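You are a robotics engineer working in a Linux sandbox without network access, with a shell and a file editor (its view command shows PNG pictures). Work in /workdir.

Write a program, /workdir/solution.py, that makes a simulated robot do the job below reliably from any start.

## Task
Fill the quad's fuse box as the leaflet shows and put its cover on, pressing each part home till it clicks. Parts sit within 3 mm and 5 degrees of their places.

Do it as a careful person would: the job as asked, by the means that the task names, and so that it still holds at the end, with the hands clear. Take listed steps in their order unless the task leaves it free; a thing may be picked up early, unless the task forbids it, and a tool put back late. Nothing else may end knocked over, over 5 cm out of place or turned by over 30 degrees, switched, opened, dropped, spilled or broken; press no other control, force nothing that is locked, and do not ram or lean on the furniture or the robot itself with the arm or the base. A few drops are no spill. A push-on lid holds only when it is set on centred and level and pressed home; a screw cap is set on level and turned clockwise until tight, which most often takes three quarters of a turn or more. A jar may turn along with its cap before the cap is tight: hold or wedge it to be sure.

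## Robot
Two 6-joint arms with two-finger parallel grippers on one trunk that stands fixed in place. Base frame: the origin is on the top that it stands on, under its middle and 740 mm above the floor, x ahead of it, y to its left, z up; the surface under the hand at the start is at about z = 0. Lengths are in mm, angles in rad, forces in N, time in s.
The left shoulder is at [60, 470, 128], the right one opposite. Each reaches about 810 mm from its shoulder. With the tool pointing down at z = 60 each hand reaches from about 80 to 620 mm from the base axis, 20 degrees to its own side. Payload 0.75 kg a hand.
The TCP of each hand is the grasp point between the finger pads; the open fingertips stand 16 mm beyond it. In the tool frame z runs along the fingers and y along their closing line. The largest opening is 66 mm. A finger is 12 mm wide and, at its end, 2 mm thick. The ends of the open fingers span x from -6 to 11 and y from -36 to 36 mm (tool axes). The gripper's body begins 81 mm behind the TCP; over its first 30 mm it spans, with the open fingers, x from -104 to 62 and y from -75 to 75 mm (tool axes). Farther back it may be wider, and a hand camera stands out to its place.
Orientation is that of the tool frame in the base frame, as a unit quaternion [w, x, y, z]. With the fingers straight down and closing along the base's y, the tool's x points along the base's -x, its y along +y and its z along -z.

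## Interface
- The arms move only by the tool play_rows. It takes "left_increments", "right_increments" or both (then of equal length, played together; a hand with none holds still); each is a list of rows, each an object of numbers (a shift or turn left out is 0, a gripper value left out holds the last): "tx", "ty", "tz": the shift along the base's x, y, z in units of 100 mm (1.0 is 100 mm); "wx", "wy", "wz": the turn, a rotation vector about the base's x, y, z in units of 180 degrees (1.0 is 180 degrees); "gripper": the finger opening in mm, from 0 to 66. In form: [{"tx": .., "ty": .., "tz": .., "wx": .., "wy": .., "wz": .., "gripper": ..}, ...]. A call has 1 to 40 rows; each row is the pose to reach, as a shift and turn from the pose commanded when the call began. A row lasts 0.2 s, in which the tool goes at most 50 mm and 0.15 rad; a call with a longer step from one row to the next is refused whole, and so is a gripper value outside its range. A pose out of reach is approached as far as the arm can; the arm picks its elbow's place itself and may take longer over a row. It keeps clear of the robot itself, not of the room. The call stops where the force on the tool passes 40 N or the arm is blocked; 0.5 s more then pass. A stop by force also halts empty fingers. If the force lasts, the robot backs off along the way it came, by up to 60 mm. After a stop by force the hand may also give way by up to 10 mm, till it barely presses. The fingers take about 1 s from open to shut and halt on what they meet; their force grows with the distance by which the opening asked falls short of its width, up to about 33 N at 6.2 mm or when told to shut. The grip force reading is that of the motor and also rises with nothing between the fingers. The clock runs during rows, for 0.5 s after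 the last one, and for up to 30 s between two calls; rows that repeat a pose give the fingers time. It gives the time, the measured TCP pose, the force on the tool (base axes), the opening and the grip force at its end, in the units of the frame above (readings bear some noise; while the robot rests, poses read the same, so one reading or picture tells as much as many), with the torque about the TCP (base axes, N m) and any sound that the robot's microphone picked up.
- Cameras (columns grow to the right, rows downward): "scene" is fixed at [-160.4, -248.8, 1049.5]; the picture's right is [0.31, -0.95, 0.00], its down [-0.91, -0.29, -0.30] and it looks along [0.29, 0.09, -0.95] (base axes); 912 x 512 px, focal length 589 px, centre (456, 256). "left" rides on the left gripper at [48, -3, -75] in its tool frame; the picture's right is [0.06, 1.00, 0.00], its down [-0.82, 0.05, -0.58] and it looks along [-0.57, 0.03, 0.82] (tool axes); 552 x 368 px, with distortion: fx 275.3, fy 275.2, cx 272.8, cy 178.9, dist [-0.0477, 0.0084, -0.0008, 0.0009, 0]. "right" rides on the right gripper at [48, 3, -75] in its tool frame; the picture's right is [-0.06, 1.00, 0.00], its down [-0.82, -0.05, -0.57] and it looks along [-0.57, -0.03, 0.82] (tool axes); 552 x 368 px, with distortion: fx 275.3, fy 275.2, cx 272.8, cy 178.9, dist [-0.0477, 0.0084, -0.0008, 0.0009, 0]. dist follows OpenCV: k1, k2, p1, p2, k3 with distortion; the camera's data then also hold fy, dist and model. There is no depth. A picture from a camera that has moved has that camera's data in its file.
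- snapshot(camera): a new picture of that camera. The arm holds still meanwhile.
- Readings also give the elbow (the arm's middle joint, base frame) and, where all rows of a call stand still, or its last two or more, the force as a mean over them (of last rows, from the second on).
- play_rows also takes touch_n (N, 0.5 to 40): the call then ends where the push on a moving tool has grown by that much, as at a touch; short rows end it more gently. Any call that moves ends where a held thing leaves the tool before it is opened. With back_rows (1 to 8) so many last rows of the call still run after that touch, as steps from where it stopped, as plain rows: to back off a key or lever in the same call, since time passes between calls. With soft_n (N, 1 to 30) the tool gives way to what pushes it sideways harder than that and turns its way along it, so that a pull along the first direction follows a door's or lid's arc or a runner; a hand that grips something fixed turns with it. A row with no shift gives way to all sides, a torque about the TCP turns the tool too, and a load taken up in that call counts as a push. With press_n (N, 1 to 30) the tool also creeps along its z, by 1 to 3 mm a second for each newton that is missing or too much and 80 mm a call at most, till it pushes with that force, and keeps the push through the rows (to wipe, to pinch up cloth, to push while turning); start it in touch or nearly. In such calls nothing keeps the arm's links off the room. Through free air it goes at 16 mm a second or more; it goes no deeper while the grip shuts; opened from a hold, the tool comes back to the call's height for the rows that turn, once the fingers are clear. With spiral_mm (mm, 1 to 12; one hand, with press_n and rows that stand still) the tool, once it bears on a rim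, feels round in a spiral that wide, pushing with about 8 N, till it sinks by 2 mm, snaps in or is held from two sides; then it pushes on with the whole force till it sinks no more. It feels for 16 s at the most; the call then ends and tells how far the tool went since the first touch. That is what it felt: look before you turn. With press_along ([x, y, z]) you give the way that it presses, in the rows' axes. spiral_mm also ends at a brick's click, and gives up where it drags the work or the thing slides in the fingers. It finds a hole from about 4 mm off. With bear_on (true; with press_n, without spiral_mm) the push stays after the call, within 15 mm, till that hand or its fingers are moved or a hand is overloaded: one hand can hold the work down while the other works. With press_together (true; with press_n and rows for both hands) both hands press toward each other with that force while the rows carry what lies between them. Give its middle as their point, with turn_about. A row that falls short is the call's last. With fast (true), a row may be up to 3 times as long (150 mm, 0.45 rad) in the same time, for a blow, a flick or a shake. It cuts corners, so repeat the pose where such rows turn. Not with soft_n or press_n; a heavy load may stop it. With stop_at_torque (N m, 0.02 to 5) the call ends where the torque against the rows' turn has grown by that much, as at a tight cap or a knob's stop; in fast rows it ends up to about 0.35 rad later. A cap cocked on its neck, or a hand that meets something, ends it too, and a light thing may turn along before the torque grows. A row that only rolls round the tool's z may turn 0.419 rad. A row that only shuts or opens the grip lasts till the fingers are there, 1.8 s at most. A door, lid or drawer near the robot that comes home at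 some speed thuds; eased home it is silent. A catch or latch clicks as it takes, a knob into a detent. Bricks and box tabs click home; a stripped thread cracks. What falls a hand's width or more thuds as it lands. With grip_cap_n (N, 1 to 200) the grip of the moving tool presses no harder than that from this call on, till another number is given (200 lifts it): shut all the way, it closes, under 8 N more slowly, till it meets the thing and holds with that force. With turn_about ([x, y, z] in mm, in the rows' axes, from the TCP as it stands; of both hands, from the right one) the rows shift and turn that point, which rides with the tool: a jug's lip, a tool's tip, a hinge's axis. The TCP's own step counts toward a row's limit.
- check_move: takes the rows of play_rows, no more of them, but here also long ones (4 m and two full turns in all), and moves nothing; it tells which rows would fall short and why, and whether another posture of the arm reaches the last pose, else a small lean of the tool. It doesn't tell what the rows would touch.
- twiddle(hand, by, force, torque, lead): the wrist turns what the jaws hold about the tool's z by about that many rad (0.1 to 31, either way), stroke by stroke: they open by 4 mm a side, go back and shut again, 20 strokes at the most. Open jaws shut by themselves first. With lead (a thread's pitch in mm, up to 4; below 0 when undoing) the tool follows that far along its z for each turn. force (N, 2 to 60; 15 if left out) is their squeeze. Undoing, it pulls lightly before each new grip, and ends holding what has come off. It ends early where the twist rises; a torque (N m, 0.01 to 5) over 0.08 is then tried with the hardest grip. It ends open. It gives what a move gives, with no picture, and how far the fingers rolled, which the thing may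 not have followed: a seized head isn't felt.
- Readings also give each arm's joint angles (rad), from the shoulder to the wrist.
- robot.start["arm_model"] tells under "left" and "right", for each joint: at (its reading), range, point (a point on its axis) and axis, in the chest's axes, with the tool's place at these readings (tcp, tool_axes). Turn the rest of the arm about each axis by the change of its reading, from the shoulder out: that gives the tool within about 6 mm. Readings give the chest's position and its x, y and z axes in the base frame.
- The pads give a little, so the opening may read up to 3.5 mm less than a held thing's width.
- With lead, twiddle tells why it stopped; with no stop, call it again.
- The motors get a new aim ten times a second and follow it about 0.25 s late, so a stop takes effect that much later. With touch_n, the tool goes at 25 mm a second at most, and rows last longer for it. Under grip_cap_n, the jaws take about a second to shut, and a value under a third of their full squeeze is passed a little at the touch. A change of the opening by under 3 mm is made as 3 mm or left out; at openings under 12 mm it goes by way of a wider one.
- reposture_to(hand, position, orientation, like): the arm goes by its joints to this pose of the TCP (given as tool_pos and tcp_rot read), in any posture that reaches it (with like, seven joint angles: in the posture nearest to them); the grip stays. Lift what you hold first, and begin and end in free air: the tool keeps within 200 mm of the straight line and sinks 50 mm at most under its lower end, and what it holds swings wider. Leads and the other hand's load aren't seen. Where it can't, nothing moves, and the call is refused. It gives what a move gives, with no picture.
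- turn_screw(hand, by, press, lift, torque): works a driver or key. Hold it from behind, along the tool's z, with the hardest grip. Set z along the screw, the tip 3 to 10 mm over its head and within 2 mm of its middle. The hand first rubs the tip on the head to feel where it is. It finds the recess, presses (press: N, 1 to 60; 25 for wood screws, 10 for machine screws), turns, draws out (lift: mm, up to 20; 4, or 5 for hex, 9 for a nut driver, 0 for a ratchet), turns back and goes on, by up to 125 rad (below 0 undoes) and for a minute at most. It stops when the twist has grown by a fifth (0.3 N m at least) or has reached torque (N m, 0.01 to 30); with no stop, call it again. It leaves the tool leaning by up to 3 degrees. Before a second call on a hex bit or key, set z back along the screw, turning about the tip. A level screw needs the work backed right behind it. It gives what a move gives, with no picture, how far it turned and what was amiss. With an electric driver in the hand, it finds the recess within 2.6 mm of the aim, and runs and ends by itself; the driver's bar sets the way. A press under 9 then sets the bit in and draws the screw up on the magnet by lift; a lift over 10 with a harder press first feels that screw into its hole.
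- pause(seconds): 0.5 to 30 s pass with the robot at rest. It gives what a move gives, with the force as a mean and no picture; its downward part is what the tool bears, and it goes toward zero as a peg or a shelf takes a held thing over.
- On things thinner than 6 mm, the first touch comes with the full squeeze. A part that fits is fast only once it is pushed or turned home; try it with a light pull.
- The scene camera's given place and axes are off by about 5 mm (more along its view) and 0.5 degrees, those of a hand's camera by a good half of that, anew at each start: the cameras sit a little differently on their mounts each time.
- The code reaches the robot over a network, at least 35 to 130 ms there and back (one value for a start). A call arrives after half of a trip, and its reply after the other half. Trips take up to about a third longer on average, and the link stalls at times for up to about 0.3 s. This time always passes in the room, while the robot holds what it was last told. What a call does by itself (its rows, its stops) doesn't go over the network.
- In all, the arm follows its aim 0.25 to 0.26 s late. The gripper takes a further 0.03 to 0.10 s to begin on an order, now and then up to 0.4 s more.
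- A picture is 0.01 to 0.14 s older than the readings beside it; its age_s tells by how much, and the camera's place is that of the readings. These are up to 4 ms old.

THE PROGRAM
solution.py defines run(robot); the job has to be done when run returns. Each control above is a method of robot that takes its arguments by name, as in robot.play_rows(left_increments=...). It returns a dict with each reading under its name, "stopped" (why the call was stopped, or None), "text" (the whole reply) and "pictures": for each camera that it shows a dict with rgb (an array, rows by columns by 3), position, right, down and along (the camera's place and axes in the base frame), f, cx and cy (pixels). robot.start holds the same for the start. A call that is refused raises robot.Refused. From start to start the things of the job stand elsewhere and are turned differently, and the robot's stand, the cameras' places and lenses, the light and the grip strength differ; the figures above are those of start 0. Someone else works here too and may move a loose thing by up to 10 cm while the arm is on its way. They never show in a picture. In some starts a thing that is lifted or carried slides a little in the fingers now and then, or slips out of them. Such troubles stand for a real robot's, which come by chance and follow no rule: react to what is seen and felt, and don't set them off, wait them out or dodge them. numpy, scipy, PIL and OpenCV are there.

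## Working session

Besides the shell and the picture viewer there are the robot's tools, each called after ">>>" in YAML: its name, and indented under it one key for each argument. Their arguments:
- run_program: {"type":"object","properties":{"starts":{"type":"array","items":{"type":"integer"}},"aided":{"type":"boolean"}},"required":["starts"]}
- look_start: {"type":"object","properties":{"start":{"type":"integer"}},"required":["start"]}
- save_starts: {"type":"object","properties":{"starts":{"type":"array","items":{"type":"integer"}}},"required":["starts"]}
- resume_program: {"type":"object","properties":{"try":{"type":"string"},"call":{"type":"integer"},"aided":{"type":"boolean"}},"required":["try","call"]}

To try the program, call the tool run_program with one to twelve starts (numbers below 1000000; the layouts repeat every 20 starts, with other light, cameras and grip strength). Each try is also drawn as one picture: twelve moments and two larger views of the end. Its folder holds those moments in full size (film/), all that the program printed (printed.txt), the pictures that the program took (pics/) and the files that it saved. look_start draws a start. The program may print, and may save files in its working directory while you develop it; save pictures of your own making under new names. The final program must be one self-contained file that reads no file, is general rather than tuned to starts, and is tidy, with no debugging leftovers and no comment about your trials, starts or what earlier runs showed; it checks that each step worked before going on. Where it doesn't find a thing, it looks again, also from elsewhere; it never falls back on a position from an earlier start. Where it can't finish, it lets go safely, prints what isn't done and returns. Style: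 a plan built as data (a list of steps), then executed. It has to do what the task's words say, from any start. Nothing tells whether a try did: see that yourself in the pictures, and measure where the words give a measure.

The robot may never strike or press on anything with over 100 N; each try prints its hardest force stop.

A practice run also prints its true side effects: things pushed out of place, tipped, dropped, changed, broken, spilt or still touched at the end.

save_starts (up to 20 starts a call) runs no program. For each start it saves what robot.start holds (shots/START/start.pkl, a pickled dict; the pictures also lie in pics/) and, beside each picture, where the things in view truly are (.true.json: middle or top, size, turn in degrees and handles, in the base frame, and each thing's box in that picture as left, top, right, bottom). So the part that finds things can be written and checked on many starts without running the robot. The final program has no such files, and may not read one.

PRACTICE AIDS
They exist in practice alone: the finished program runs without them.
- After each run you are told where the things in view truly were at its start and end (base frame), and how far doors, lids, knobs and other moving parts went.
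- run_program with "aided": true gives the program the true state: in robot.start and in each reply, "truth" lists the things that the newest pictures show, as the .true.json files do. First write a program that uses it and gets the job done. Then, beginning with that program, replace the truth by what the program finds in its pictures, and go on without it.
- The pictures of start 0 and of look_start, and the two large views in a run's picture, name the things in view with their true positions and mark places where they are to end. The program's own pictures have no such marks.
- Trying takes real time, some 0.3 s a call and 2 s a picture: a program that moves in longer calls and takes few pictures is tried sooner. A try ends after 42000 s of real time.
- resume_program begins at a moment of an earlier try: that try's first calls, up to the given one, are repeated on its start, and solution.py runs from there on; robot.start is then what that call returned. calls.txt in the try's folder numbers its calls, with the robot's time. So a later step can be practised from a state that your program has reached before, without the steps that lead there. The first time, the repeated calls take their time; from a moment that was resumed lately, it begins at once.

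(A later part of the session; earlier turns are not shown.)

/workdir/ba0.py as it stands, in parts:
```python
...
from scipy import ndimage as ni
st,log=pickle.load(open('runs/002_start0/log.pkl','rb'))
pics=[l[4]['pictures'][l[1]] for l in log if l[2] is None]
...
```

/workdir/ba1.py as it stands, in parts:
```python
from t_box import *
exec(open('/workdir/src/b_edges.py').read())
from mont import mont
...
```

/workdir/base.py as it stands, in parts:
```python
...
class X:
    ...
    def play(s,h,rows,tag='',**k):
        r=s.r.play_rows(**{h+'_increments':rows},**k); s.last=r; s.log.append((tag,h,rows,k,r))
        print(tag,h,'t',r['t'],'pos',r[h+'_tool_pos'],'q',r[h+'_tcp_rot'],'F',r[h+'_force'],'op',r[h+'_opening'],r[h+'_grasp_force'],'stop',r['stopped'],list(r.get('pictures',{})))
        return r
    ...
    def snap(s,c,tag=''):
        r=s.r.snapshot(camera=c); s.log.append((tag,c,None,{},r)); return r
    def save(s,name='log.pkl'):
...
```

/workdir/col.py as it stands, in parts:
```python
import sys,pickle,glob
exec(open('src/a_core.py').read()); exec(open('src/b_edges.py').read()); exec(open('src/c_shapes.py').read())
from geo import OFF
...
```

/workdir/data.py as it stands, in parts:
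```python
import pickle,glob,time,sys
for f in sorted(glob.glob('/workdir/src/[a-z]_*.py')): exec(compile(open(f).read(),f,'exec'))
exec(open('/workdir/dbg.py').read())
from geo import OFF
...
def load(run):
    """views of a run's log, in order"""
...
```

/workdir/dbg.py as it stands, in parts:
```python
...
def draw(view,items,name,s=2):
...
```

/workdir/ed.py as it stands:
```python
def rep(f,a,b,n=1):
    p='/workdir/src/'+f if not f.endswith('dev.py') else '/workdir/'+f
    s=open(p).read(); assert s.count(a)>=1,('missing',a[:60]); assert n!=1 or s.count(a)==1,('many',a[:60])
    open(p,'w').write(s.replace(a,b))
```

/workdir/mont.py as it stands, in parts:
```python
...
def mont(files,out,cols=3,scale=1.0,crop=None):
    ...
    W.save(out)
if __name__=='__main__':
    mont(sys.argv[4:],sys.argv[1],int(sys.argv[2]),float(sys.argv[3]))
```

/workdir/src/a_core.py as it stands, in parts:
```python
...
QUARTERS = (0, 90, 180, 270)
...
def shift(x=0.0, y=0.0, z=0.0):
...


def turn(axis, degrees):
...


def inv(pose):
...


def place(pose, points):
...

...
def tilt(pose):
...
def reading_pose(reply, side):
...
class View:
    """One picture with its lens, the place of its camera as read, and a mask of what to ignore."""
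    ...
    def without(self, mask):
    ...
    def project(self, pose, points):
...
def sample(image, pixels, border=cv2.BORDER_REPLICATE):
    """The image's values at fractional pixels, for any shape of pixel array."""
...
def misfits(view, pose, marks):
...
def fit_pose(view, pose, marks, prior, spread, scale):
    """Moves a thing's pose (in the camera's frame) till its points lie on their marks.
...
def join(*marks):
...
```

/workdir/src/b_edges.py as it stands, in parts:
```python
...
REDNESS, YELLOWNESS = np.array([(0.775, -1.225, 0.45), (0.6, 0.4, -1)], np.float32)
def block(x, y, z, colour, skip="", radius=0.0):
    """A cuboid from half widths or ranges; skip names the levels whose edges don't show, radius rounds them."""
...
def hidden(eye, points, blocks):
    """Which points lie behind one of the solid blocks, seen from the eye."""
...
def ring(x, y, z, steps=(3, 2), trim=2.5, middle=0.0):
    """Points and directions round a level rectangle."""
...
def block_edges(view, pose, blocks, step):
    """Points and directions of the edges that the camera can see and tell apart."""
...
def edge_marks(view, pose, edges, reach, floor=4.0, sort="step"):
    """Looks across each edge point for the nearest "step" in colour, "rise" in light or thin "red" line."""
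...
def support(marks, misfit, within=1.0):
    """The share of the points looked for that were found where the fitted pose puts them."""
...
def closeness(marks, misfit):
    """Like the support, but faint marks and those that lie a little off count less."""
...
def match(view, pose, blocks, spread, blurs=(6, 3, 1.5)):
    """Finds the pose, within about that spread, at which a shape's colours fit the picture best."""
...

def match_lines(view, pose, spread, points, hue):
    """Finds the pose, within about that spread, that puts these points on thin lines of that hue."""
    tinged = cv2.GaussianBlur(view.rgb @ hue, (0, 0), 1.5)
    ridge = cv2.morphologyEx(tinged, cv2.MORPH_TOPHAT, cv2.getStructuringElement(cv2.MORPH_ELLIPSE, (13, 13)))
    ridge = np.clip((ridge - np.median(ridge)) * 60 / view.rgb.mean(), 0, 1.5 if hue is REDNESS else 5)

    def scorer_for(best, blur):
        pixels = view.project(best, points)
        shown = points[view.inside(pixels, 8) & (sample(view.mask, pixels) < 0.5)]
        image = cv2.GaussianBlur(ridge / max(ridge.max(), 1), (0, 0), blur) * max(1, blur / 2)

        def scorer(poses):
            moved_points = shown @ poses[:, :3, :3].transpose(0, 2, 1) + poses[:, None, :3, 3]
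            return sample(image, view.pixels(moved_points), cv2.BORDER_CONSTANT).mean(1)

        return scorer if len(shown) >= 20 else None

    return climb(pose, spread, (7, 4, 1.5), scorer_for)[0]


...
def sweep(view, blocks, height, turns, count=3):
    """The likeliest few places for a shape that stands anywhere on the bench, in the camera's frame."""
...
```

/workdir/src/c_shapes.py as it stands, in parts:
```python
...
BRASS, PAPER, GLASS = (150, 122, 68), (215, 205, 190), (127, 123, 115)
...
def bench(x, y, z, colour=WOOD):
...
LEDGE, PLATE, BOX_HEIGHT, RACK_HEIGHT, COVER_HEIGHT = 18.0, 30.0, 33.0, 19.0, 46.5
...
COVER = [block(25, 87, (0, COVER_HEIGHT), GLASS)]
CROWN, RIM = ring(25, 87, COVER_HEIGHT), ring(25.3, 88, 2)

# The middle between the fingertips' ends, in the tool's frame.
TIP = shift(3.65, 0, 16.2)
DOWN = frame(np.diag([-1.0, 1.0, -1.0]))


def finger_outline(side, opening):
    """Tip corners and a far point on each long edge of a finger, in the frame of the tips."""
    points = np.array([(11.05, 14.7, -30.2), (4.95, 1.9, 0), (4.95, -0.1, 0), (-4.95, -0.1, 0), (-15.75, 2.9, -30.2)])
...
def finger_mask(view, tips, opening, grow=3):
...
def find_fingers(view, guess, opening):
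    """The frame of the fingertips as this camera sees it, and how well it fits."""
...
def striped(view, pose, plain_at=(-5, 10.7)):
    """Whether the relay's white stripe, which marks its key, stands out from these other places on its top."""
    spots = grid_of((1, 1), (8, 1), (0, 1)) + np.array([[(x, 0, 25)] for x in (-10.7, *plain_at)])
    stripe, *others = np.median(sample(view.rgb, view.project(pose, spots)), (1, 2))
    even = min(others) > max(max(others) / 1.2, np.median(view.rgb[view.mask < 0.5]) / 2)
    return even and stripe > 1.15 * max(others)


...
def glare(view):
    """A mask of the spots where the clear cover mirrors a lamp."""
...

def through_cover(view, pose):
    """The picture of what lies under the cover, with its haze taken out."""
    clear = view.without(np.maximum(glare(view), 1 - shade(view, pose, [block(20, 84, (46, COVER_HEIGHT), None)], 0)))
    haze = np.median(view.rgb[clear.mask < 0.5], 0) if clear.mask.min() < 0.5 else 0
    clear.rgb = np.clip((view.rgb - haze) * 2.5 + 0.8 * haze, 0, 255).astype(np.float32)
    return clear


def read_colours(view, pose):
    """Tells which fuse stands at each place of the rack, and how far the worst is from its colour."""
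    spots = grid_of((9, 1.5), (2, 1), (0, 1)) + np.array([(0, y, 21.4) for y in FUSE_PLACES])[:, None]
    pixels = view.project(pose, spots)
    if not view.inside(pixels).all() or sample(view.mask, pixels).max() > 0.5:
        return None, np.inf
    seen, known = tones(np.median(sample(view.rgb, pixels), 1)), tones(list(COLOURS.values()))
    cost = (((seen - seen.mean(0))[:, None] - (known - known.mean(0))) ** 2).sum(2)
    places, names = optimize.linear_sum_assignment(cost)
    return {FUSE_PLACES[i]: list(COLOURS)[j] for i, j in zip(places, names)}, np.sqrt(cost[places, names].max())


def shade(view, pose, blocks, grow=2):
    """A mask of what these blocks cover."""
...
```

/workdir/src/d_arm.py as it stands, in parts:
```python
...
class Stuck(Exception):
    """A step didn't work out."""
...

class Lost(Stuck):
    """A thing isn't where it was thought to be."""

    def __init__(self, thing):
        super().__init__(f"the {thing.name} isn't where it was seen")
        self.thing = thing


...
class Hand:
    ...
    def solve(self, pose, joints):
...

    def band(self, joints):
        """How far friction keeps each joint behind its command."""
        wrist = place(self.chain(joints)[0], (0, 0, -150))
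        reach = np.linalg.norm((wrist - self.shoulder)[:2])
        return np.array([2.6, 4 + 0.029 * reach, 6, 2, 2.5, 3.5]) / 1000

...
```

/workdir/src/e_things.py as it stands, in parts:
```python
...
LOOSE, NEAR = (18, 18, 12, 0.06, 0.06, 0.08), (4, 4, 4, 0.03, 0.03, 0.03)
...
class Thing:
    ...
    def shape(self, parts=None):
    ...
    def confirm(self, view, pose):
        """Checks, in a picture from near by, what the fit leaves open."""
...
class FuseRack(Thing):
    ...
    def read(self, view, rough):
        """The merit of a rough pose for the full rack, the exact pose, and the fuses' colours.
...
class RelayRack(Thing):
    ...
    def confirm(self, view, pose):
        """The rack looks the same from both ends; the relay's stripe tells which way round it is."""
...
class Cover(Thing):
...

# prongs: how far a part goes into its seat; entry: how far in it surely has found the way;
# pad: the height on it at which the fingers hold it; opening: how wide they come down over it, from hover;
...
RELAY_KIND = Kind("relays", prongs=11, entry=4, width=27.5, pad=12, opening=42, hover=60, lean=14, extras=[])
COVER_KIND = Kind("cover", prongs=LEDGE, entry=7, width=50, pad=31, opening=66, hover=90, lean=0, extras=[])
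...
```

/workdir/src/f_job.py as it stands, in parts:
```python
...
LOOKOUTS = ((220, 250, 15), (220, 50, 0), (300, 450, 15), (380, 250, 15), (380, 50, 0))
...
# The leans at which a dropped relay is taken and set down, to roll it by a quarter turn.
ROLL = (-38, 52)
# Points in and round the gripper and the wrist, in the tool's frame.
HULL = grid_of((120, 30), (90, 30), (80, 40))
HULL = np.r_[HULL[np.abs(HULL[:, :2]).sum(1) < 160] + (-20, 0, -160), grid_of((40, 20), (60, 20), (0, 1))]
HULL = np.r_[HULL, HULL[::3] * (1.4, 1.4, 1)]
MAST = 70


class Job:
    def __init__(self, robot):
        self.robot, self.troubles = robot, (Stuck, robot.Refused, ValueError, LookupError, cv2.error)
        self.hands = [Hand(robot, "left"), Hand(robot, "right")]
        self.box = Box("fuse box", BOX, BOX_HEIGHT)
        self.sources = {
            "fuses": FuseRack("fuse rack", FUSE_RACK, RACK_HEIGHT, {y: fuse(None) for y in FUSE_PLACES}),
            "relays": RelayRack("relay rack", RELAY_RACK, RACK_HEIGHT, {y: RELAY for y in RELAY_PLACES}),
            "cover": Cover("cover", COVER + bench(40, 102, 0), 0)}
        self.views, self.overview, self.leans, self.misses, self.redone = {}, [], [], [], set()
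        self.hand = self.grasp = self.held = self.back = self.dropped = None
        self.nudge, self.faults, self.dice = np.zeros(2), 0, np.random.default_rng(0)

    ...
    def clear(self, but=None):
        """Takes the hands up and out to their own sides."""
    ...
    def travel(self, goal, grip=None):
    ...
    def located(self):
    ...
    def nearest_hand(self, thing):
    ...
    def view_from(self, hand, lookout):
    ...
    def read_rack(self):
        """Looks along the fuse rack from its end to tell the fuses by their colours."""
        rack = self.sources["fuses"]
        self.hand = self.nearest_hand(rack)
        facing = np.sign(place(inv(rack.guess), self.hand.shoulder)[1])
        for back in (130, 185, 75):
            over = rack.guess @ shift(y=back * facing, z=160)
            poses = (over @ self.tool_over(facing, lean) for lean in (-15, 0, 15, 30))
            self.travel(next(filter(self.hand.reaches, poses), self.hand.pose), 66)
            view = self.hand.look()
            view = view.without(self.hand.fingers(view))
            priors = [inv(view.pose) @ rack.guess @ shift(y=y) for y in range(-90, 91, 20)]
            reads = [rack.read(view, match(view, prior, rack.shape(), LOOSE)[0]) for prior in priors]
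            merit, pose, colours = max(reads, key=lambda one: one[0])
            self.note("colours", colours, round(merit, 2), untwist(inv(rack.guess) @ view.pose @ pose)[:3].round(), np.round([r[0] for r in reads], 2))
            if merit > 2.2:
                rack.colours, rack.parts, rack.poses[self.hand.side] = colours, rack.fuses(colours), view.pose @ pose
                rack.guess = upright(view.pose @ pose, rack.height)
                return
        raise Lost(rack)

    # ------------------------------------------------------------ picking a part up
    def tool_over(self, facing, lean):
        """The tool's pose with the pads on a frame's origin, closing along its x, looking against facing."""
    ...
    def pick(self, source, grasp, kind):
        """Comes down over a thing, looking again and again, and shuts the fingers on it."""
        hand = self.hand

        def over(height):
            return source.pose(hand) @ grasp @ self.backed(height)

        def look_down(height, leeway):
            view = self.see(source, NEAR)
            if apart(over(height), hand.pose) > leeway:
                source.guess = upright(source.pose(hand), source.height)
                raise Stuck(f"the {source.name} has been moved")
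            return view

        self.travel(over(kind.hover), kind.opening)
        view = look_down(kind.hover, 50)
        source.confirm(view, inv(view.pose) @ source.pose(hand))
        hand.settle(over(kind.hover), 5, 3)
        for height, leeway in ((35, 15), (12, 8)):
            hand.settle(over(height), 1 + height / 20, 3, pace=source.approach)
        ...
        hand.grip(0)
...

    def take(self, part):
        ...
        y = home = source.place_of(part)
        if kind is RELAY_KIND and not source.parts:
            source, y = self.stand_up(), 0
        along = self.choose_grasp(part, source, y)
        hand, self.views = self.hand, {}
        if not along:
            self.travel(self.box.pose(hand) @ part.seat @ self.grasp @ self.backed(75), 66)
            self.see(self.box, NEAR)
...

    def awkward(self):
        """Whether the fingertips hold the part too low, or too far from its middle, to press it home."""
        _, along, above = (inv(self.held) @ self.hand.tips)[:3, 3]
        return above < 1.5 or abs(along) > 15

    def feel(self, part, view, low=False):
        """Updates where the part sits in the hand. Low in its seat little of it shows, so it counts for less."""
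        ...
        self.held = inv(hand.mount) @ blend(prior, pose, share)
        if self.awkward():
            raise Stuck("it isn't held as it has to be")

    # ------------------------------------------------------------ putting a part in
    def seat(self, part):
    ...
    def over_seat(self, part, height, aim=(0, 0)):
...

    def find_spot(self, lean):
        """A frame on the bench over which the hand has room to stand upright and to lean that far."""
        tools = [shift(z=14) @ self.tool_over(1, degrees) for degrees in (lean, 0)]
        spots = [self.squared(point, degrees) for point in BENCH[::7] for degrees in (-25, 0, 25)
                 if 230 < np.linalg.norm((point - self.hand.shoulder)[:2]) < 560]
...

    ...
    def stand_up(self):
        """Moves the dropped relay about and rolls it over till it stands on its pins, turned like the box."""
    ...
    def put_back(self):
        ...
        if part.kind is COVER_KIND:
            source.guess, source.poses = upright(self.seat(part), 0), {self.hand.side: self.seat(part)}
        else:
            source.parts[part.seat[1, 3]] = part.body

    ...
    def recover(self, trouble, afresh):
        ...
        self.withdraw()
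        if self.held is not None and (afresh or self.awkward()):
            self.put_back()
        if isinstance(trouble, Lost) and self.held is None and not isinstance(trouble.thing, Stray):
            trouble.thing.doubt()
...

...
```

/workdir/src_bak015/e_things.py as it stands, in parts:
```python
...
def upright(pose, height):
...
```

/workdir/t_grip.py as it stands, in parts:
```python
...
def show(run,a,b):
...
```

View /tmp/m.png

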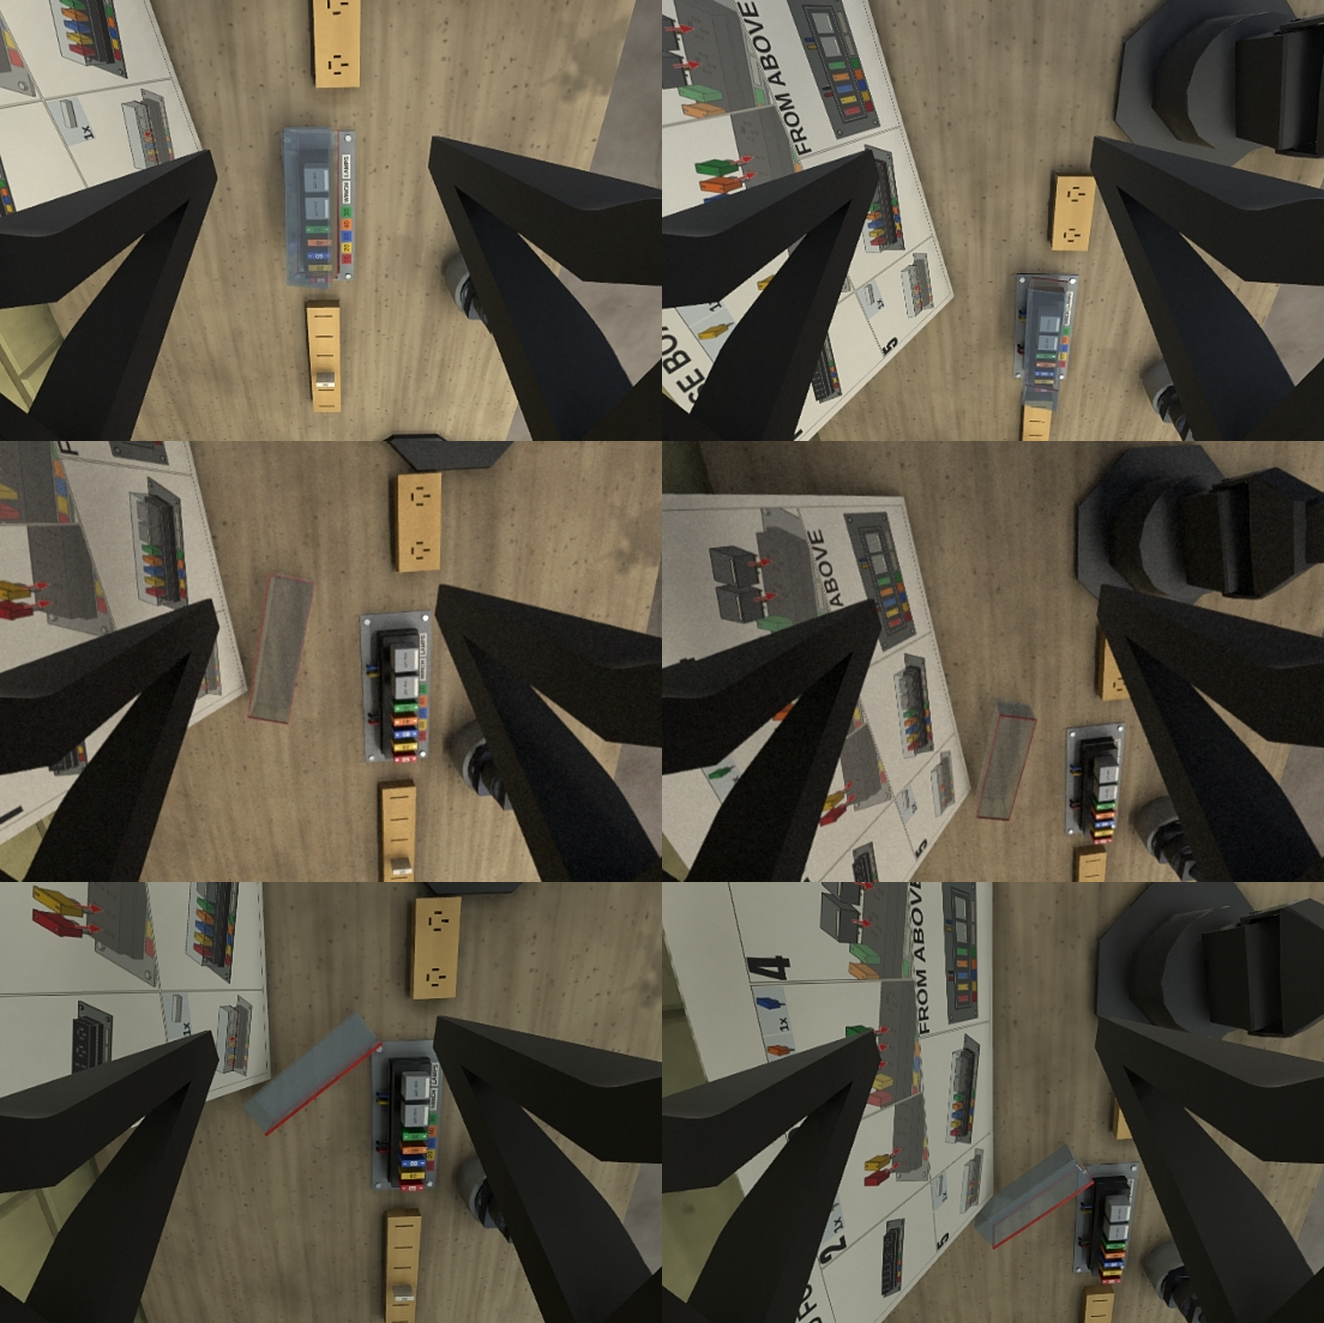

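```bash
cd /workdir && cat base.py | head -20; cat > fc1.py <<'E'
import pickle,glob,sys,time
for f in sorted(glob.glob('/workdir/src/[a-z]_*.py'))+['/workdir/dbg.py']: exec(compile(open(f).read(),f,'exec'))
from mont import mont
LIES = [shift(z=25 if degrees % 180 else COVER_HEIGHT / 2) @ turn("y", degrees) @ shift(z=-COVER_HEIGHT / 2) for degrees in QUARTERS]
WALLS=[block(25,87,(0,COVER_HEIGHT),GLASS,"foot")]
def track_fallen(view,pose,prior,spread):
    view=view.without(glare(view))
    for reach in (5,4,2.5):
        sets=[edge_marks(view,pose,block_edges(view,pose,WALLS,3),reach,1.8),edge_marks(view,pose,RIM,reach,0.6,"red")]
        pose,misfit=fit_pose(view,pose,join(*sets),prior,spread,reach/3)
    ms=np.split(misfit,[len(sets[0][0])])
    return pose,[support(s,m) for s,m in zip(sets,ms)]+[closeness(s,m/1.5) for s,m in zip(sets,ms)]+[len(sets[1][0])/len(RIM[0])]
def data():
    out=[]
    for d in sorted(glob.glob('runs/04[1-8]_*')):
        start,log=pickle.load(open(d+'/log.pkl','rb'))
        v=View(start['pictures']['right']); tips=find_fingers(v,inv(v.pose)@reading_pose(start,'right')@TIP,66)[0]
        S=[r for n,k,r in log if n=='snapshot' and k['camera']=='right'][-3:]
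        for r in (S[0],S[2]):
            v=View(r['pictures']['right']); v=v.without(finger_mask(v,tips,66))
            out.append((d[5:],v,[(t['centre'],t['tilt'],t['yaw']) for t in r['truth'] if 'cover' in t['name']]))
    return out
if __name__=='__main__':
  ims=[]
  for d,v,tr in data():
    t=time.time(); res=[]
    for rough in sweep(v,COVER+bench(40,102,0),0,range(-90,90,10)):
        rough=match(v,rough,COVER+bench(40,102,0),(6,6,6,.04,.04,.08),(5,2.5))[0]
        for k,lie in enumerate(LIES):
            s=match_lines(v,rough@lie,(6,15,6,.04,.04,.06),RIM[0],REDNESS)
            p,m=track_fallen(v,s,s,(4,8,8,.04,.1,.04))
            res.append((m[0]+m[1],k,np.array(m),p))
    res.sort(key=lambda r:-r[0])
    print(d,tr,round(time.time()-t,1))
    for r in res[:3]:
        W=v.pose@r[3]; print('   ',r[1],r[2],place(W,(0,0,23)).round(),round(tilt(W)))
    p=res[0][3]; ims.append(draw(v,[(p,WALLS),(p,RIM)],None,1))
  mont(ims,'/tmp/m.png',4,.75)
E
python fc1.py
```

```text
import numpy as np, pickle, os, sys, time
from scipy.spatial.transform import Rotation as Rot
def qmat(q): return Rot.from_quat([q[1],q[2],q[3],q[0]]).as_matrix()
DOWN=np.diag([-1.,1.,-1.])
def down(yaw=0,pitch=0):
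    return Rot.from_euler('z',yaw,degrees=True).as_matrix()@Rot.from_euler('y',pitch,degrees=True).as_matrix()@DOWN
class X:
    def __init__(s,robot):
        s.r=robot; s.last=robot.start; s.log=[]; s.g={'left':66,'right':66}
    def pose(s,h): return np.array(s.last[h+'_tool_pos'],float),qmat(s.last[h+'_tcp_rot'])
    def rows(s,d,w,g=None,step=35,astep=0.12,hold=0):
        n=max(1,int(np.ceil(max(np.linalg.norm(d)/step,np.linalg.norm(w)/astep))))
        out=[]
        for i in range(1,n+1+hold):
            f=min(1,i/n)
            r=dict(zip(('tx','ty','tz','wx','wy','wz'),map(float,np.r_[np.array(d)*f/100,np.array(w)*f/np.pi])))
            if g is not None: r['gripper']=float(g)
            out.append(r)
        return out
    def play(s,h,rows,tag='',**k):
041_start1145 [([234.0, -132.0, 62.0], 18, -91.0)] 3.0
    1 [0.92 0.98 0.83 0.91 0.61] [ 240. -157.   18.] 91
    1 [0.81 0.99 0.7  0.85 0.54] [ 240. -154.   23.] 91
    2 [0.72 0.83 0.67 0.61 0.86] [ 244. -135.    7.] 175
041_start1145 [([234.0, -132.0, 62.0], 18, -91.0)] 3.2
    2 [0.83 0.77 0.75 0.36 0.19] [  77. -294.   36.] 177
    0 [0.67 0.6  0.47 0.23 0.53] [ 130. -243.   38.] 4
    0 [0.7  0.5  0.63 0.41 0.73] [ 222. -120.    6.] 4
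042_start1149 [([274.0, -177.0, 23.0], 180, -105.0)] 3.8
    1 [0.94 1.   0.87 0.97 0.71] [ 287. -144.   23.] 88
    2 [0.93 1.   0.88 0.98 1.  ] [ 290. -149.   32.] 176
    2 [0.92 1.   0.87 0.98 1.  ] [ 290. -149.   32.] 176
042_start1149 [([274.0, -177.0, 23.0], 180, -105.0)] 3.6
    2 [0.9  1.   0.86 0.97 1.  ] [ 295. -176.   22.] 175
    2 [0.89 1.   0.87 0.97 1.  ] [ 295. -176.   22.] 175
    2 [0.89 1.   0.86 0.97 1.  ] [ 295. -176.   22.] 175
043_start1151 [([419.0, -215.0, 23.0], 180, -99.0)] 3.4
    1 [0.57 0.62 0.47 0.2  0.2 ] [329. 159.  12.] 88
    3 [0.85 0.27 0.68 0.08 0.78] [340. 105.  22.] 104
    2 [0.76 0.23 0.6  0.09 0.86] [330. 106.  10.] 168
043_start1151 [([419.0, -215.0, 23.0], 180, -99.0)] 3.3
    2 [0.76 1.   0.7  0.98 1.  ] [ 424. -225.   10.] 177
    2 [0.75 1.   0.7  0.98 1.  ] [ 424. -225.   10.] 177
    1 [0.75 1.   0.6  0.97 0.7 ] [ 423. -217.   21.] 82
044_start1155 [([249.0, -177.0, 27.0], 94, -143.0)] 3.3
    3 [0.58 1.   0.51 0.73 0.71] [ 272. -152.  -20.] 84
    3 [0.57 1.   0.45 0.74 0.79] [ 272. -153.  -20.] 84
    2 [0.81 0.57 0.67 0.27 0.72] [ 58. 171.  39.] 176
044_start1155 [([249.0, -177.0, 27.0], 94, -143.0)] 3.3
    1 [0.9  0.96 0.85 0.94 0.8 ] [ 256. -166.   27.] 95
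    1 [0.89 0.95 0.85 0.94 0.88] [ 257. -165.   27.] 95
    1 [0.89 0.95 0.85 0.94 0.88] [ 257. -165.   27.] 95
045_start1157 [([293.0, -162.0, 25.0], 90, -101.0)] 3.8
    3 [0.97 0.5  0.88 0.55 0.71] [ 308. -158.   19.] 94
    3 [0.95 0.5  0.87 0.55 0.71] [ 308. -159.   19.] 94
    2 [0.61 0.74 0.39 0.59 1.  ] [ 301. -164.   21.] 176
045_start1157 [([293.0, -162.0, 25.0], 90, -101.0)] 3.8
    3 [0.93 0.95 0.87 0.93 0.86] [ 304. -164.   13.] 84
    3 [0.93 0.95 0.87 0.94 0.86] [ 304. -164.   11.] 85
    3 [0.91 0.95 0.87 0.93 0.86] [ 304. -165.   13.] 84
046_start1160 [([227.0, -179.0, 23.0], 180, -123.0)] 3.6
    2 [0.98 1.   0.94 0.99 1.  ] [ 234. -180.   18.] 179
    3 [0.89 0.96 0.67 0.67 0.29] [146. 143.   6.] 83
    3 [0.8  1.   0.56 0.99 0.71] [ 237. -182.   16.] 88
046_start1160 [([227.0, -179.0, 23.0], 180, -123.0)] 3.9
    3 [0.78 1.   0.66 0.99 0.83] [ 240. -157.   15.] 63
    2 [0.77 1.   0.7  0.99 0.93] [ 240. -172.   14.] 179
    0 [0.65 1.   0.49 0.95 0.93] [ 239. -169.   50.] 4
047_start1166 [([236.0, -167.0, 23.0], 180, -99.0)] 3.7
    2 [1.   1.   0.88 0.96 1.  ] [ 222. -164.   19.] 177
    2 [1.   1.   0.88 0.96 1.  ] [ 222. -164.   19.] 177
    1 [0.84 1.   0.67 0.95 0.72] [ 217. -157.   13.] 97
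047_start1166 [([236.0, -167.0, 23.0], 180, -99.0)] 3.3
    2 [0.78 1.   0.76 0.98 1.  ] [ 245. -140.   37.] 177
    2 [0.76 1.   0.74 0.98 1.  ] [ 245. -140.   37.] 177
    3 [0.71 1.   0.59 0.96 0.68] [ 247. -128.   41.] 76
048_start1153 [([232.0, -176.0, 23.0], 180, -81.0)] 3.2
    1 [0.95 1.   0.89 0.99 0.71] [ 233. -179.   16.] 87
    1 [0.92 1.   0.87 0.98 0.71] [ 233. -178.   16.] 87
    0 [0.73 1.   0.61 0.97 1.  ] [ 236. -178.   59.] 1
048_start1153 [([232.0, -176.0, 23.0], 180, -81.0)] 3.8
    1 [0.85 1.   0.66 0.98 0.62] [ 208. -199.   33.] 96
    3 [0.73 1.   0.64 0.98 0.66] [ 213. -180.    9.] 92
    0 [0.59 1.   0.45 0.98 1.  ] [ 213. -195.   53.] 3
```

```bash
cd /workdir && cat > fc2.py <<'E'
exec(open('fc1.py').read().split("if __name__")[0])
BANDS = [block(x, y, (0, 4), None) for x, y in (((24.5, 25.3), 87), ((-25.3, -24.5), 87), (25, (86.5, 87.3)), (25, (-87.3, -86.5)))]
BODY=[block(25,87,(4,COVER_HEIGHT),GLASS)]
def rimmed(view,pose):
    dim = hidden(inv(pose)[:3, 3], np.array([(b.low + b.high) / 2 for b in BANDS]), BODY)
    wanted = np.max([shade(view, pose, [b], 0) * (0.35 if d else 1) for b, d in zip(BANDS, dim)], 0)
    near = (shade(view, pose, COVER, 25) > 0) & (view.mask < 0.5)
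    tinged = cv2.GaussianBlur(view.rgb @ REDNESS, (0, 0), 1.5)
    ridge = cv2.morphologyEx(tinged, cv2.MORPH_TOPHAT, cv2.getStructuringElement(cv2.MORPH_ELLIPSE, (17, 17)))
    return np.corrcoef(np.sqrt(cv2.GaussianBlur(wanted,(0,0),1.7)[near]), np.sqrt(ridge[near]))[0, 1] if near.sum()>500 else 0
if __name__=='__main__':
  ims=[]
  for d,v,tr in data():
    t=time.time(); res=[]
    for rough in sweep(v,COVER+bench(40,102,0),0,range(-90,90,10)):
        rough=match(v,rough,COVER+bench(40,102,0),(6,6,6,.04,.04,.08),(5,2.5))[0]
        for k,lie in enumerate(LIES):
            s=match_lines(v,rough@lie,(6,15,6,.04,.04,.06),RIM[0],REDNESS)
            p,m=track_fallen(v,s,s,(4,8,8,.04,.1,.04))
            m=np.array(m+[rimmed(v,p)]); z=place(v.pose@p,(0,0,23))[2]
            res.append((m[0]+m[3]+2*m[5]-max(0,abs(z-24)-12)/30,k,m,p))
    res.sort(key=lambda r:-r[0])
    print(d,tr,round(time.time()-t,1))
    seen=set()
    for r in res:
        if r[1] in seen or len(seen)>1: continue
        seen.add(r[1]); W=v.pose@r[3]; print('   ',round(r[0],2),r[1],r[2],place(W,(0,0,23)).round(),round(tilt(W)))
    p=res[0][3]; ims.append(draw(v,[(p,WALLS),(p,RIM)],None,1))
  mont(ims,'/tmp/m.png',4,.75)
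E
python fc2.py
```

```text
041_start1145 [([234.0, -132.0, 62.0], 18, -91.0)] 4.0
    2.89 1 [0.92 0.98 0.83 0.91 0.61 0.53] [ 240. -157.   18.] 91
    2.04 0 [0.87 0.67 0.77 0.52 0.9  0.33] [ 244. -131.   37.] 8
041_start1145 [([234.0, -132.0, 62.0], 18, -91.0)] 3.8
    1.6 2 [0.83 0.77 0.75 0.36 0.19 0.2 ] [  77. -294.   36.] 177
    1.43 0 [0.7  0.5  0.63 0.41 0.73 0.27] [ 222. -120.    6.] 4
042_start1149 [([274.0, -177.0, 23.0], 180, -105.0)] 3.0
    3.45 2 [0.93 1.   0.88 0.98 1.   0.77] [ 290. -149.   32.] 176
    2.86 3 [0.73 1.   0.48 0.98 0.74 0.58] [ 300. -145.   19.] 100
042_start1149 [([274.0, -177.0, 23.0], 180, -105.0)] 3.3
    3.35 2 [0.9  1.   0.86 0.97 1.   0.74] [ 295. -176.   22.] 175
    2.62 1 [0.83 1.   0.62 0.97 0.89 0.41] [ 289. -169.   29.] 105
043_start1151 [([419.0, -215.0, 23.0], 180, -99.0)] 3.5
    1.19 1 [0.57 0.62 0.47 0.2  0.2  0.21] [329. 159.  12.] 88
    0.95 3 [0.85 0.27 0.68 0.08 0.78 0.  ] [340. 105.  22.] 104
043_start1151 [([419.0, -215.0, 23.0], 180, -99.0)] 3.3
    3.41 2 [0.76 1.   0.7  0.98 1.   0.86] [ 424. -225.   10.] 177
    2.87 0 [0.53 1.   0.42 0.97 1.   0.87] [ 426. -221.   47.] 2
044_start1155 [([249.0, -177.0, 27.0], 94, -143.0)] 3.7
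    2.37 2 [0.48 0.82 0.27 0.67 1.   0.61] [ 258. -166.   16.] 177
    2.36 1 [0.84 0.5  0.79 0.5  0.71 0.86] [ 244. -162.   -9.] 93
044_start1155 [([249.0, -177.0, 27.0], 94, -143.0)] 3.9
    3.58 1 [0.9  0.96 0.85 0.94 0.8  0.87] [ 256. -166.   27.] 95
    3.14 2 [0.79 0.85 0.76 0.84 0.8  0.76] [ 254. -161.   22.] 158
045_start1157 [([293.0, -162.0, 25.0], 90, -101.0)] 3.6
    3.35 3 [0.97 0.5  0.88 0.55 0.71 0.92] [ 308. -158.   19.] 94
    2.22 2 [0.61 0.71 0.43 0.58 1.   0.51] [ 299. -171.   21.] 168
045_start1157 [([293.0, -162.0, 25.0], 90, -101.0)] 3.8
    3.58 3 [0.93 0.95 0.87 0.93 0.86 0.85] [ 304. -164.   13.] 84
    2.1 2 [0.86 0.79 0.79 0.63 1.   0.44] [ 297. -178.    4.] 178
046_start1160 [([227.0, -179.0, 23.0], 180, -123.0)] 3.1
    3.63 2 [0.98 1.   0.94 0.99 1.   0.83] [ 234. -180.   18.] 179
    2.78 3 [0.8  1.   0.56 0.99 0.71 0.5 ] [ 237. -182.   16.] 88
046_start1160 [([227.0, -179.0, 23.0], 180, -123.0)] 3.5
    3.4 2 [0.77 1.   0.7  0.99 0.93 0.82] [ 240. -172.   14.] 179
    2.95 3 [0.78 1.   0.66 0.99 0.83 0.59] [ 240. -157.   15.] 63
047_start1166 [([236.0, -167.0, 23.0], 180, -99.0)] 3.9
    3.6 2 [1.   1.   0.88 0.96 1.   0.82] [ 222. -164.   19.] 177
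    2.84 3 [0.83 1.   0.57 0.97 0.71 0.54] [ 228. -162.   11.] 91
047_start1166 [([236.0, -167.0, 23.0], 180, -99.0)] 3.4
    3.3 2 [0.78 1.   0.76 0.98 1.   0.79] [ 245. -140.   37.] 177
    2.45 1 [0.63 1.   0.49 0.97 0.51 0.42] [ 235. -131.   34.] 111
048_start1153 [([232.0, -176.0, 23.0], 180, -81.0)] 3.3
    3.17 2 [0.73 1.   0.68 0.99 1.   0.73] [ 237. -178.   18.] 178
    2.73 1 [0.95 1.   0.89 0.99 0.71 0.39] [ 233. -179.   16.] 87
048_start1153 [([232.0, -176.0, 23.0], 180, -81.0)] 3.2
    2.63 2 [0.25 1.   0.47 0.99 1.   0.7 ] [ 213. -199.   13.] 177
    2.61 1 [0.85 1.   0.66 0.98 0.62 0.39] [ 208. -199.   33.] 96
```

View /tmp/m.png

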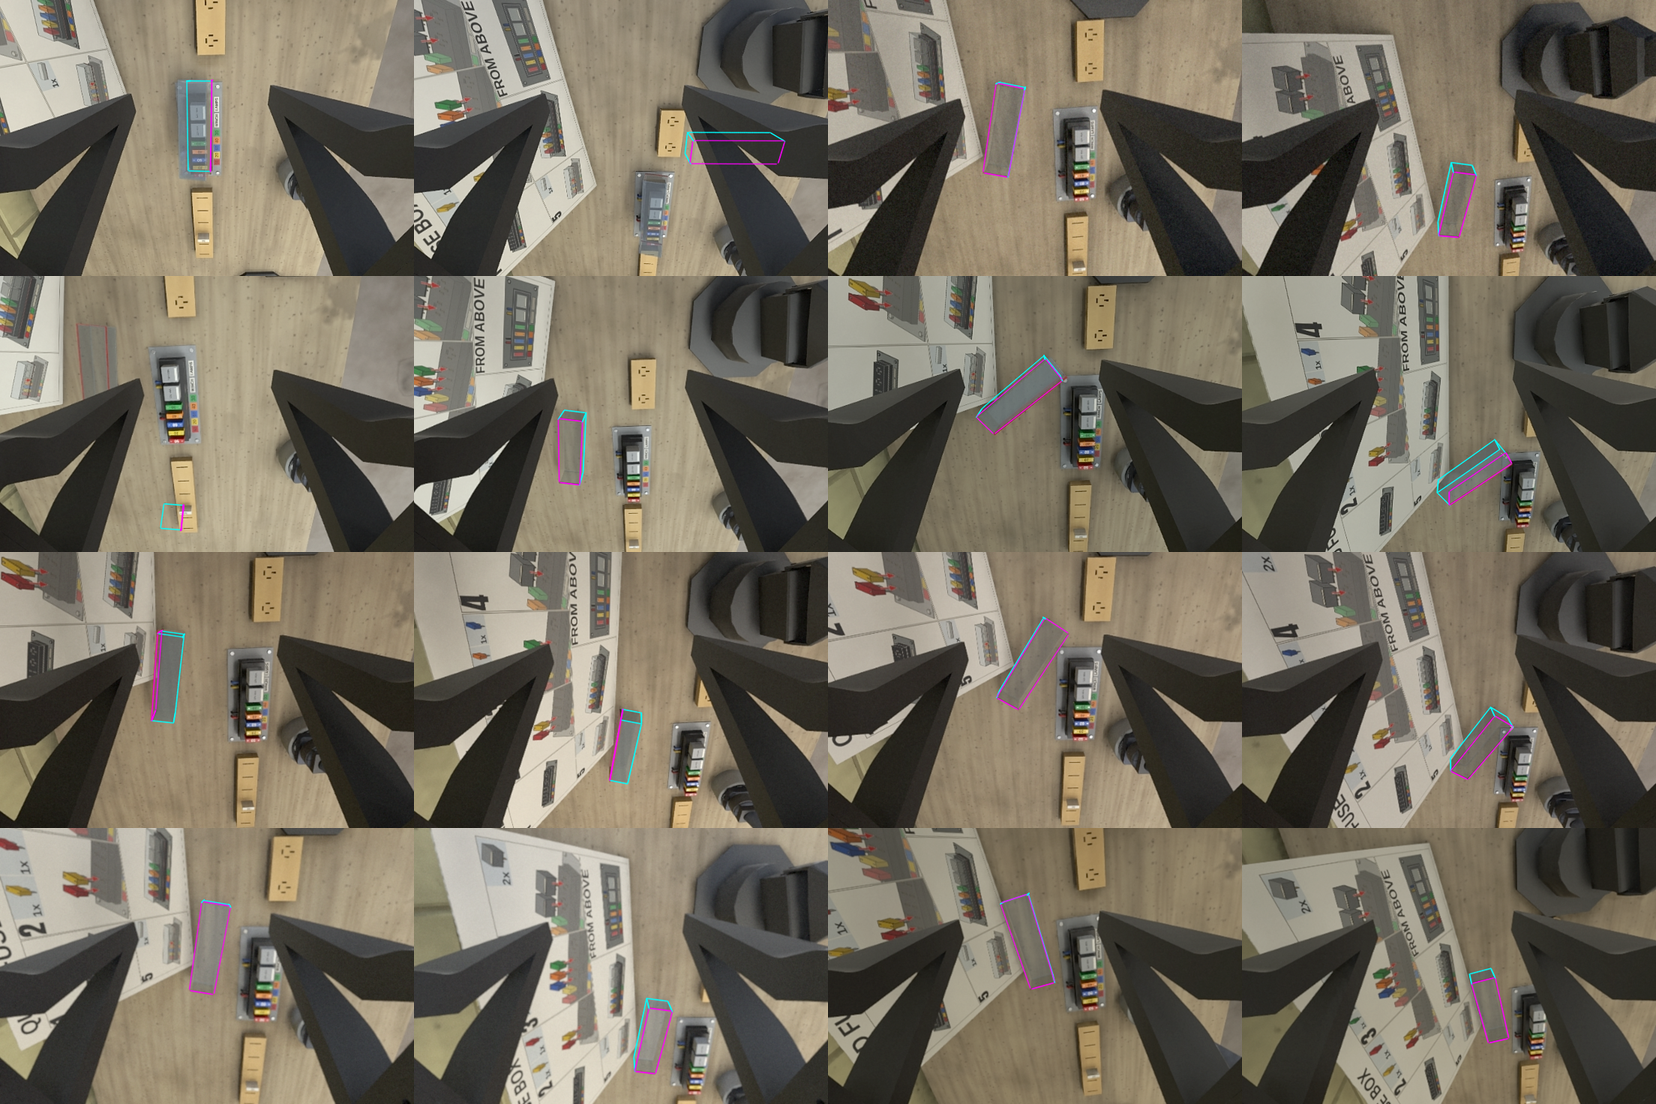

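```bash
cd /workdir && cat > /tmp/e.py <<'E'
from ed import rep
# --- vision
rep('b_edges.py' if 'def match_lines' in open('/workdir/src/b_edges.py').read() else 'c_shapes.py','''def match_lines(view, pose, spread, points, hue):
    """Finds the pose, within about that spread, that puts these points on thin lines of that hue."""
    tinged = cv2.GaussianBlur(view.rgb @ hue, (0, 0), 1.5)
    ridge = cv2.morphologyEx(tinged, cv2.MORPH_TOPHAT, cv2.getStructuringElement(cv2.MORPH_ELLIPSE, (13, 13)))
''','''def ridges(view, hue, width):
    """How strongly each pixel stands out as part of a line of that hue, up to that wide."""
    tinged = cv2.GaussianBlur(view.rgb @ hue, (0, 0), 1.5)
    return cv2.morphologyEx(tinged, cv2.MORPH_TOPHAT, cv2.getStructuringElement(cv2.MORPH_ELLIPSE, (width, width)))


def match_lines(view, pose, spread, points, hue):
    """Finds the pose, within about that spread, that puts these points on thin lines of that hue."""
    ridge = ridges(view, hue, 13)
''')
rep('c_shapes.py','''CROWN, RIM = ring(25, 87, COVER_HEIGHT), ring(25.3, 88, 2)
''','''CROWN, RIM = ring(25, 87, COVER_HEIGHT), ring(25.3, 88, 2)
BANDS = [block(x, y, (0, 4), None) for x, y in (((24.5, 25.3), 87), ((-25.3, -24.5), 87),
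                                                (25, (86.5, 87.3)), (25, (-87.3, -86.5)))]
# The ways in which a fallen cover rests: its own frame from one under it, and its width and height that way.
Lie = namedtuple("Lie", "frame width height")
ON_RIM = Lie(np.eye(4), 50, COVER_HEIGHT)
ON_WALL = Lie(shift(COVER_HEIGHT / 2, 0, 25) @ turn("y", -90), COVER_HEIGHT, 50)
ON_CROWN = Lie(shift(z=COVER_HEIGHT) @ turn("y", 180), 50, COVER_HEIGHT)
''')
rep('c_shapes.py','''def through_cover(view, pose):''','''def rimmed(view, pose):
    """How well, up to 1, the red in and round the cover is just what its rim would show."""
    dim = hidden(inv(pose)[:3, 3], np.array([(b.low + b.high) / 2 for b in BANDS]) - (0, 0, 2), COVER)
    wanted = np.max([shade(view, pose, [band], 0) * (1 - 0.65 * behind) for band, behind in zip(BANDS, dim)], 0)
    near = (shade(view, pose, COVER, 25) > 0) & (view.mask < 0.5)
    if not wanted[near].any():
        return 0.0
    both = [cv2.GaussianBlur(wanted, (0, 0), 1.7)[near], ridges(view, REDNESS, 17)[near]]
    return float(np.corrcoef(np.sqrt(both))[0, 1])


def fit_fallen(view, pose, prior, spread, lie):
    """Fits the cover as it rests that way, by its outline and its rim. Gives the merit too, up to 1."""
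    view, pose, prior = view.without(glare(view)), pose @ lie.frame, prior @ lie.frame
    for reach in (5, 4, 2.5):
        sets = [edge_marks(view, pose, block_edges(view, pose, [COVER[0]._replace(skip="foot")], 3), reach, 1.8),
                edge_marks(view, pose, RIM, reach, 0.6, "red")]
        pose, _ = fit_pose(view, pose, join(*sets), prior, spread, reach / 3)
    outline, rim = (misfits(view, pose, marks) for marks in sets)
    merit = (support(sets[0], outline) + closeness(sets[1], rim / 1.5) + 2 * rimmed(view, pose)) / 4
    fit_fallen.last = np.array([support(sets[0], outline), closeness(sets[1], rim / 1.5), rimmed(view, pose), len(outline), len(rim)]); self.note() if 0 else 0
    return pose @ inv(lie.frame), merit * min(1, np.sqrt(len(outline) / 60))


def through_cover(view, pose):''')
rep('c_shapes.py','''    stripe, *others = np.median(sample(view.rgb, view.project(pose, spots)), (1, 2))
    even = min(others) > max(max(others) / 1.2, np.median(view.rgb[view.mask < 0.5]) / 2)
    return even and stripe > 1.15 * max(others)''','''    pixels = view.project(pose, spots)
    stripe, *others = np.median(sample(view.rgb, pixels), (1, 2))
    even = min(others) > max(max(others) / 1.2, np.median(view.rgb[view.mask < 0.5]) / 2)
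    return even and stripe > 1.15 * max(others) and sample(view.mask, pixels).mean(1).max() < 0.25''')
# --- things
rep('d_arm.py','''class Lost(Stuck):''','''class Awkward(Stuck):
    """The part is held so that it can't be put in."""


class Lost(Stuck):''')
rep('d_arm.py','''    def band(self, joints):''','''    def stretched(self, pose):
        """Whether the elbow would be too straight there to steer the tool finely."""
        return self.solve(pose, self.joints)[2] < 0.33

    def band(self, joints):''')
rep('e_things.py','''# prongs: how far a part goes''','''class FallenCover(Thing):
    """The cover after a fall; its frame lies under it, whichever way up it rests."""

    steepest, approach = 35, 8

    def __init__(self, hand, lie, pose):
        super().__init__("fallen cover", [block(lie.width / 2, 87, (0, lie.height), GLASS)], 0)
        self.lie = lie
        self.guess = self.poses[hand.side] = pose

    def search(self, view, prior, spread):
        rough = match_lines(view, prior, (4, 8, 6, 0.07, 0.02, 0.03), place(self.lie.frame, RIM[0]), REDNESS)
        return [rough @ turn("y", degrees) for degrees in (0, -4, 4)]

    def fit(self, view, pose, prior, spread):
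        pose, merit = fit_fallen(view, pose, prior, spread, self.lie)
        return pose, merit - 0.4


# prongs: how far a part goes''')
# --- job
rep('f_job.py','''ROLL = (-38, 52)
''','''ROLL = (-38, 52)
# How far the cover is tipped over an edge before it is let go, to roll it by a quarter turn.
TOPPLE = 64
# How the cover may have come to rest on the box: how far along it, how high over its top and how steeply.
PERCHES = [(y, z, degrees) for y in (-110, -80, -50, -20, 10, 40) for z, degrees in ((5, 17), (5, -17), (20, 0))]
PERCHES += [(0, -12, 0)]
''')
rep('f_job.py','''"cover": Cover("cover", COVER + bench(40, 102, 0), 0)}''','''"cover": Cover("cover", COVER + bench(40, 102, 0), 0, {0: []})}''')
rep('f_job.py','''            reads = [rack.read(view, match(view, prior, rack.shape(), LOOSE)[0]) for prior in priors]
''','''            roughs = sorted((match(view, prior, rack.shape(), LOOSE) for prior in priors), key=lambda one: -one[1])
            reads = [rack.read(view, rough) for rough, _ in roughs]
''')
rep('f_job.py','''                return
        raise Lost(rack)''','''                return
            if roughs[0][1] > 0.55:
                rack.guess = rack.guess @ shift(x=(inv(rack.guess) @ view.pose @ roughs[0][0])[0, 3])
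        raise Lost(rack)''')
rep('f_job.py','''        view = look_down(kind.hover, 50)
        source.confirm(view, inv(view.pose) @ source.pose(hand))
''','''        look_down(kind.hover, 50)
''')
rep('f_job.py','''                raise Stuck(f"the {source.name} has been moved")
            return view
''','''                raise Stuck(f"the {source.name} has been moved")
            source.confirm(view, inv(view.pose) @ source.pose(hand))
''')
rep('f_job.py','''        if kind is RELAY_KIND and not source.parts:
            source, y = self.stand_up(), 0
''','''        if not source.parts:
            source, y = self.right_cover() if kind is COVER_KIND else self.stand_up(), 0
''')
rep('f_job.py','''        if not along:
            self.travel(''','''        if not along and not isinstance(source, FallenCover):
            self.travel(''')
rep('f_job.py','''    def awkward(self):
        """Whether the fingertips hold the part too low, or too far from its middle, to press it home."""
        _, along, above = (inv(self.held) @ self.hand.tips)[:3, 3]
        return above < 1.5 or abs(along) > 15

''','')
rep('f_job.py','''        if self.awkward():
            raise Stuck("it isn't held as it has to be")
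''','''        _, along, above = (inv(self.held) @ hand.tips)[:3, 3]
        if above < 1.5 or abs(along) > 15 or hand.stretched(self.over_seat(part, part.kind.prongs + 14)):
            raise Awkward("it isn't held as it has to be")
''')
rep('f_job.py','(afresh or self.awkward())','(afresh or isinstance(trouble, Awkward))')
rep('f_job.py','''and not isinstance(trouble.thing, Stray):''','''and trouble.thing in self.located():''')
rep('f_job.py','''            source.guess, source.poses = upright(self.seat(part), 0), {self.hand.side: self.seat(part)}
''','''            source.guess, source.poses = upright(self.seat(part), 0), {self.hand.side: self.seat(part)}
            source.parts[0] = []
''')
rep('f_job.py','''    def find_spot(self, lean):
        """A frame on the bench over which the hand has room to stand upright and to lean that far."""
        tools = [shift(z=14) @ self.tool_over(1, degrees) for degrees in (lean, 0)]
''','''    def look_round(self, source):
        """Gives the work to the hand that is nearest to a part's source, and takes pictures of all the bench."""
        self.hand = hand = self.nearest_hand(source)
        self.views.clear()
        self.overview = [self.view_from(None, None)] + [self.view_from(hand, lookout) for lookout in LOOKOUTS]

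    def find_spot(self, lean, height=14, spins=(0,)):
        """A frame on the bench over which the hand has room to stand upright and to lean that far."""
        def tool(degrees, spin=spins[0]):
            return shift(z=height) @ turn("x", -degrees) @ turn("z", spin) @ self.tool_over(1, 0)

        tools = [tool(lean), tool(0)]
''')
E
PYTHONPATH=. python /tmp/e.py && sed -n '/def find_spot/,/def hunt/p' src/f_job.py
```

```text
    def find_spot(self, lean, height=14, spins=(0,)):
        """A frame on the bench over which the hand has room to stand upright and to lean that far."""
        def tool(degrees, spin=spins[0]):
            return shift(z=height) @ turn("x", -degrees) @ turn("z", spin) @ self.tool_over(1, 0)

        tools = [tool(lean), tool(0)]
        spots = [self.squared(point, degrees) for point in BENCH[::7] for degrees in (-25, 0, 25)
                 if 230 < np.linalg.norm((point - self.hand.shoulder)[:2]) < 560]
        wrist = place(tools[0], (0, 0, -200))
        spots = [spot for spot in spots if 200 < np.linalg.norm(place(spot, wrist) - self.hand.shoulder) < 565]
        turned = [turn("z", degrees) @ tools[1] for degrees in (-90, 90)]
        crowds = sum(weight * self.crowding([spot @ tool for spot in spots])
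                     for weight, tool in zip((1, 1, 0.4, 0.4), tools + turned))
        tools.append(shift(z=14) @ self.tool_over(1, lean - 6))
        for index in np.argsort(crowds)[:60]:
            if self.hand.reaches(*(shift(z=z) @ spots[index] @ tool for tool in tools for z in (0, 80)), spare=15):
                self.note("colours", "spot", lean, spots[index][:2, 3].round(), round(heading(spots[index])), crowds[index].round(3), len(spots))
                return spots[index]
        raise Stuck("there is no room to turn the dropped relay over")

    def strays_from(self, over, leans):
        """Looks down from over a frame for what may be a dropped relay; the ones in the box don't count."""
        hand = self.hand
        goal = next(filter(hand.reaches, (over @ self.tool_over(1, lean) for lean in leans)), None)
        if goal is None:
            return []
        self.travel(goal, 66)
        view = hand.look()
        view = view.without(hand.fingers(view))
        strays = [Stray(hand, view, rest, pose) for _, rest, pose in find_strays(view)]
        seats = place(self.box.pose(hand), [(0, y, 0) for y in self.box.parts])
        self.note("strays", view, strays)
        return [stray for stray in strays if np.linalg.norm((seats - stray.guess[:3, 3])[:, :2], axis=1).min() > 26]

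    def hunt(self):
```

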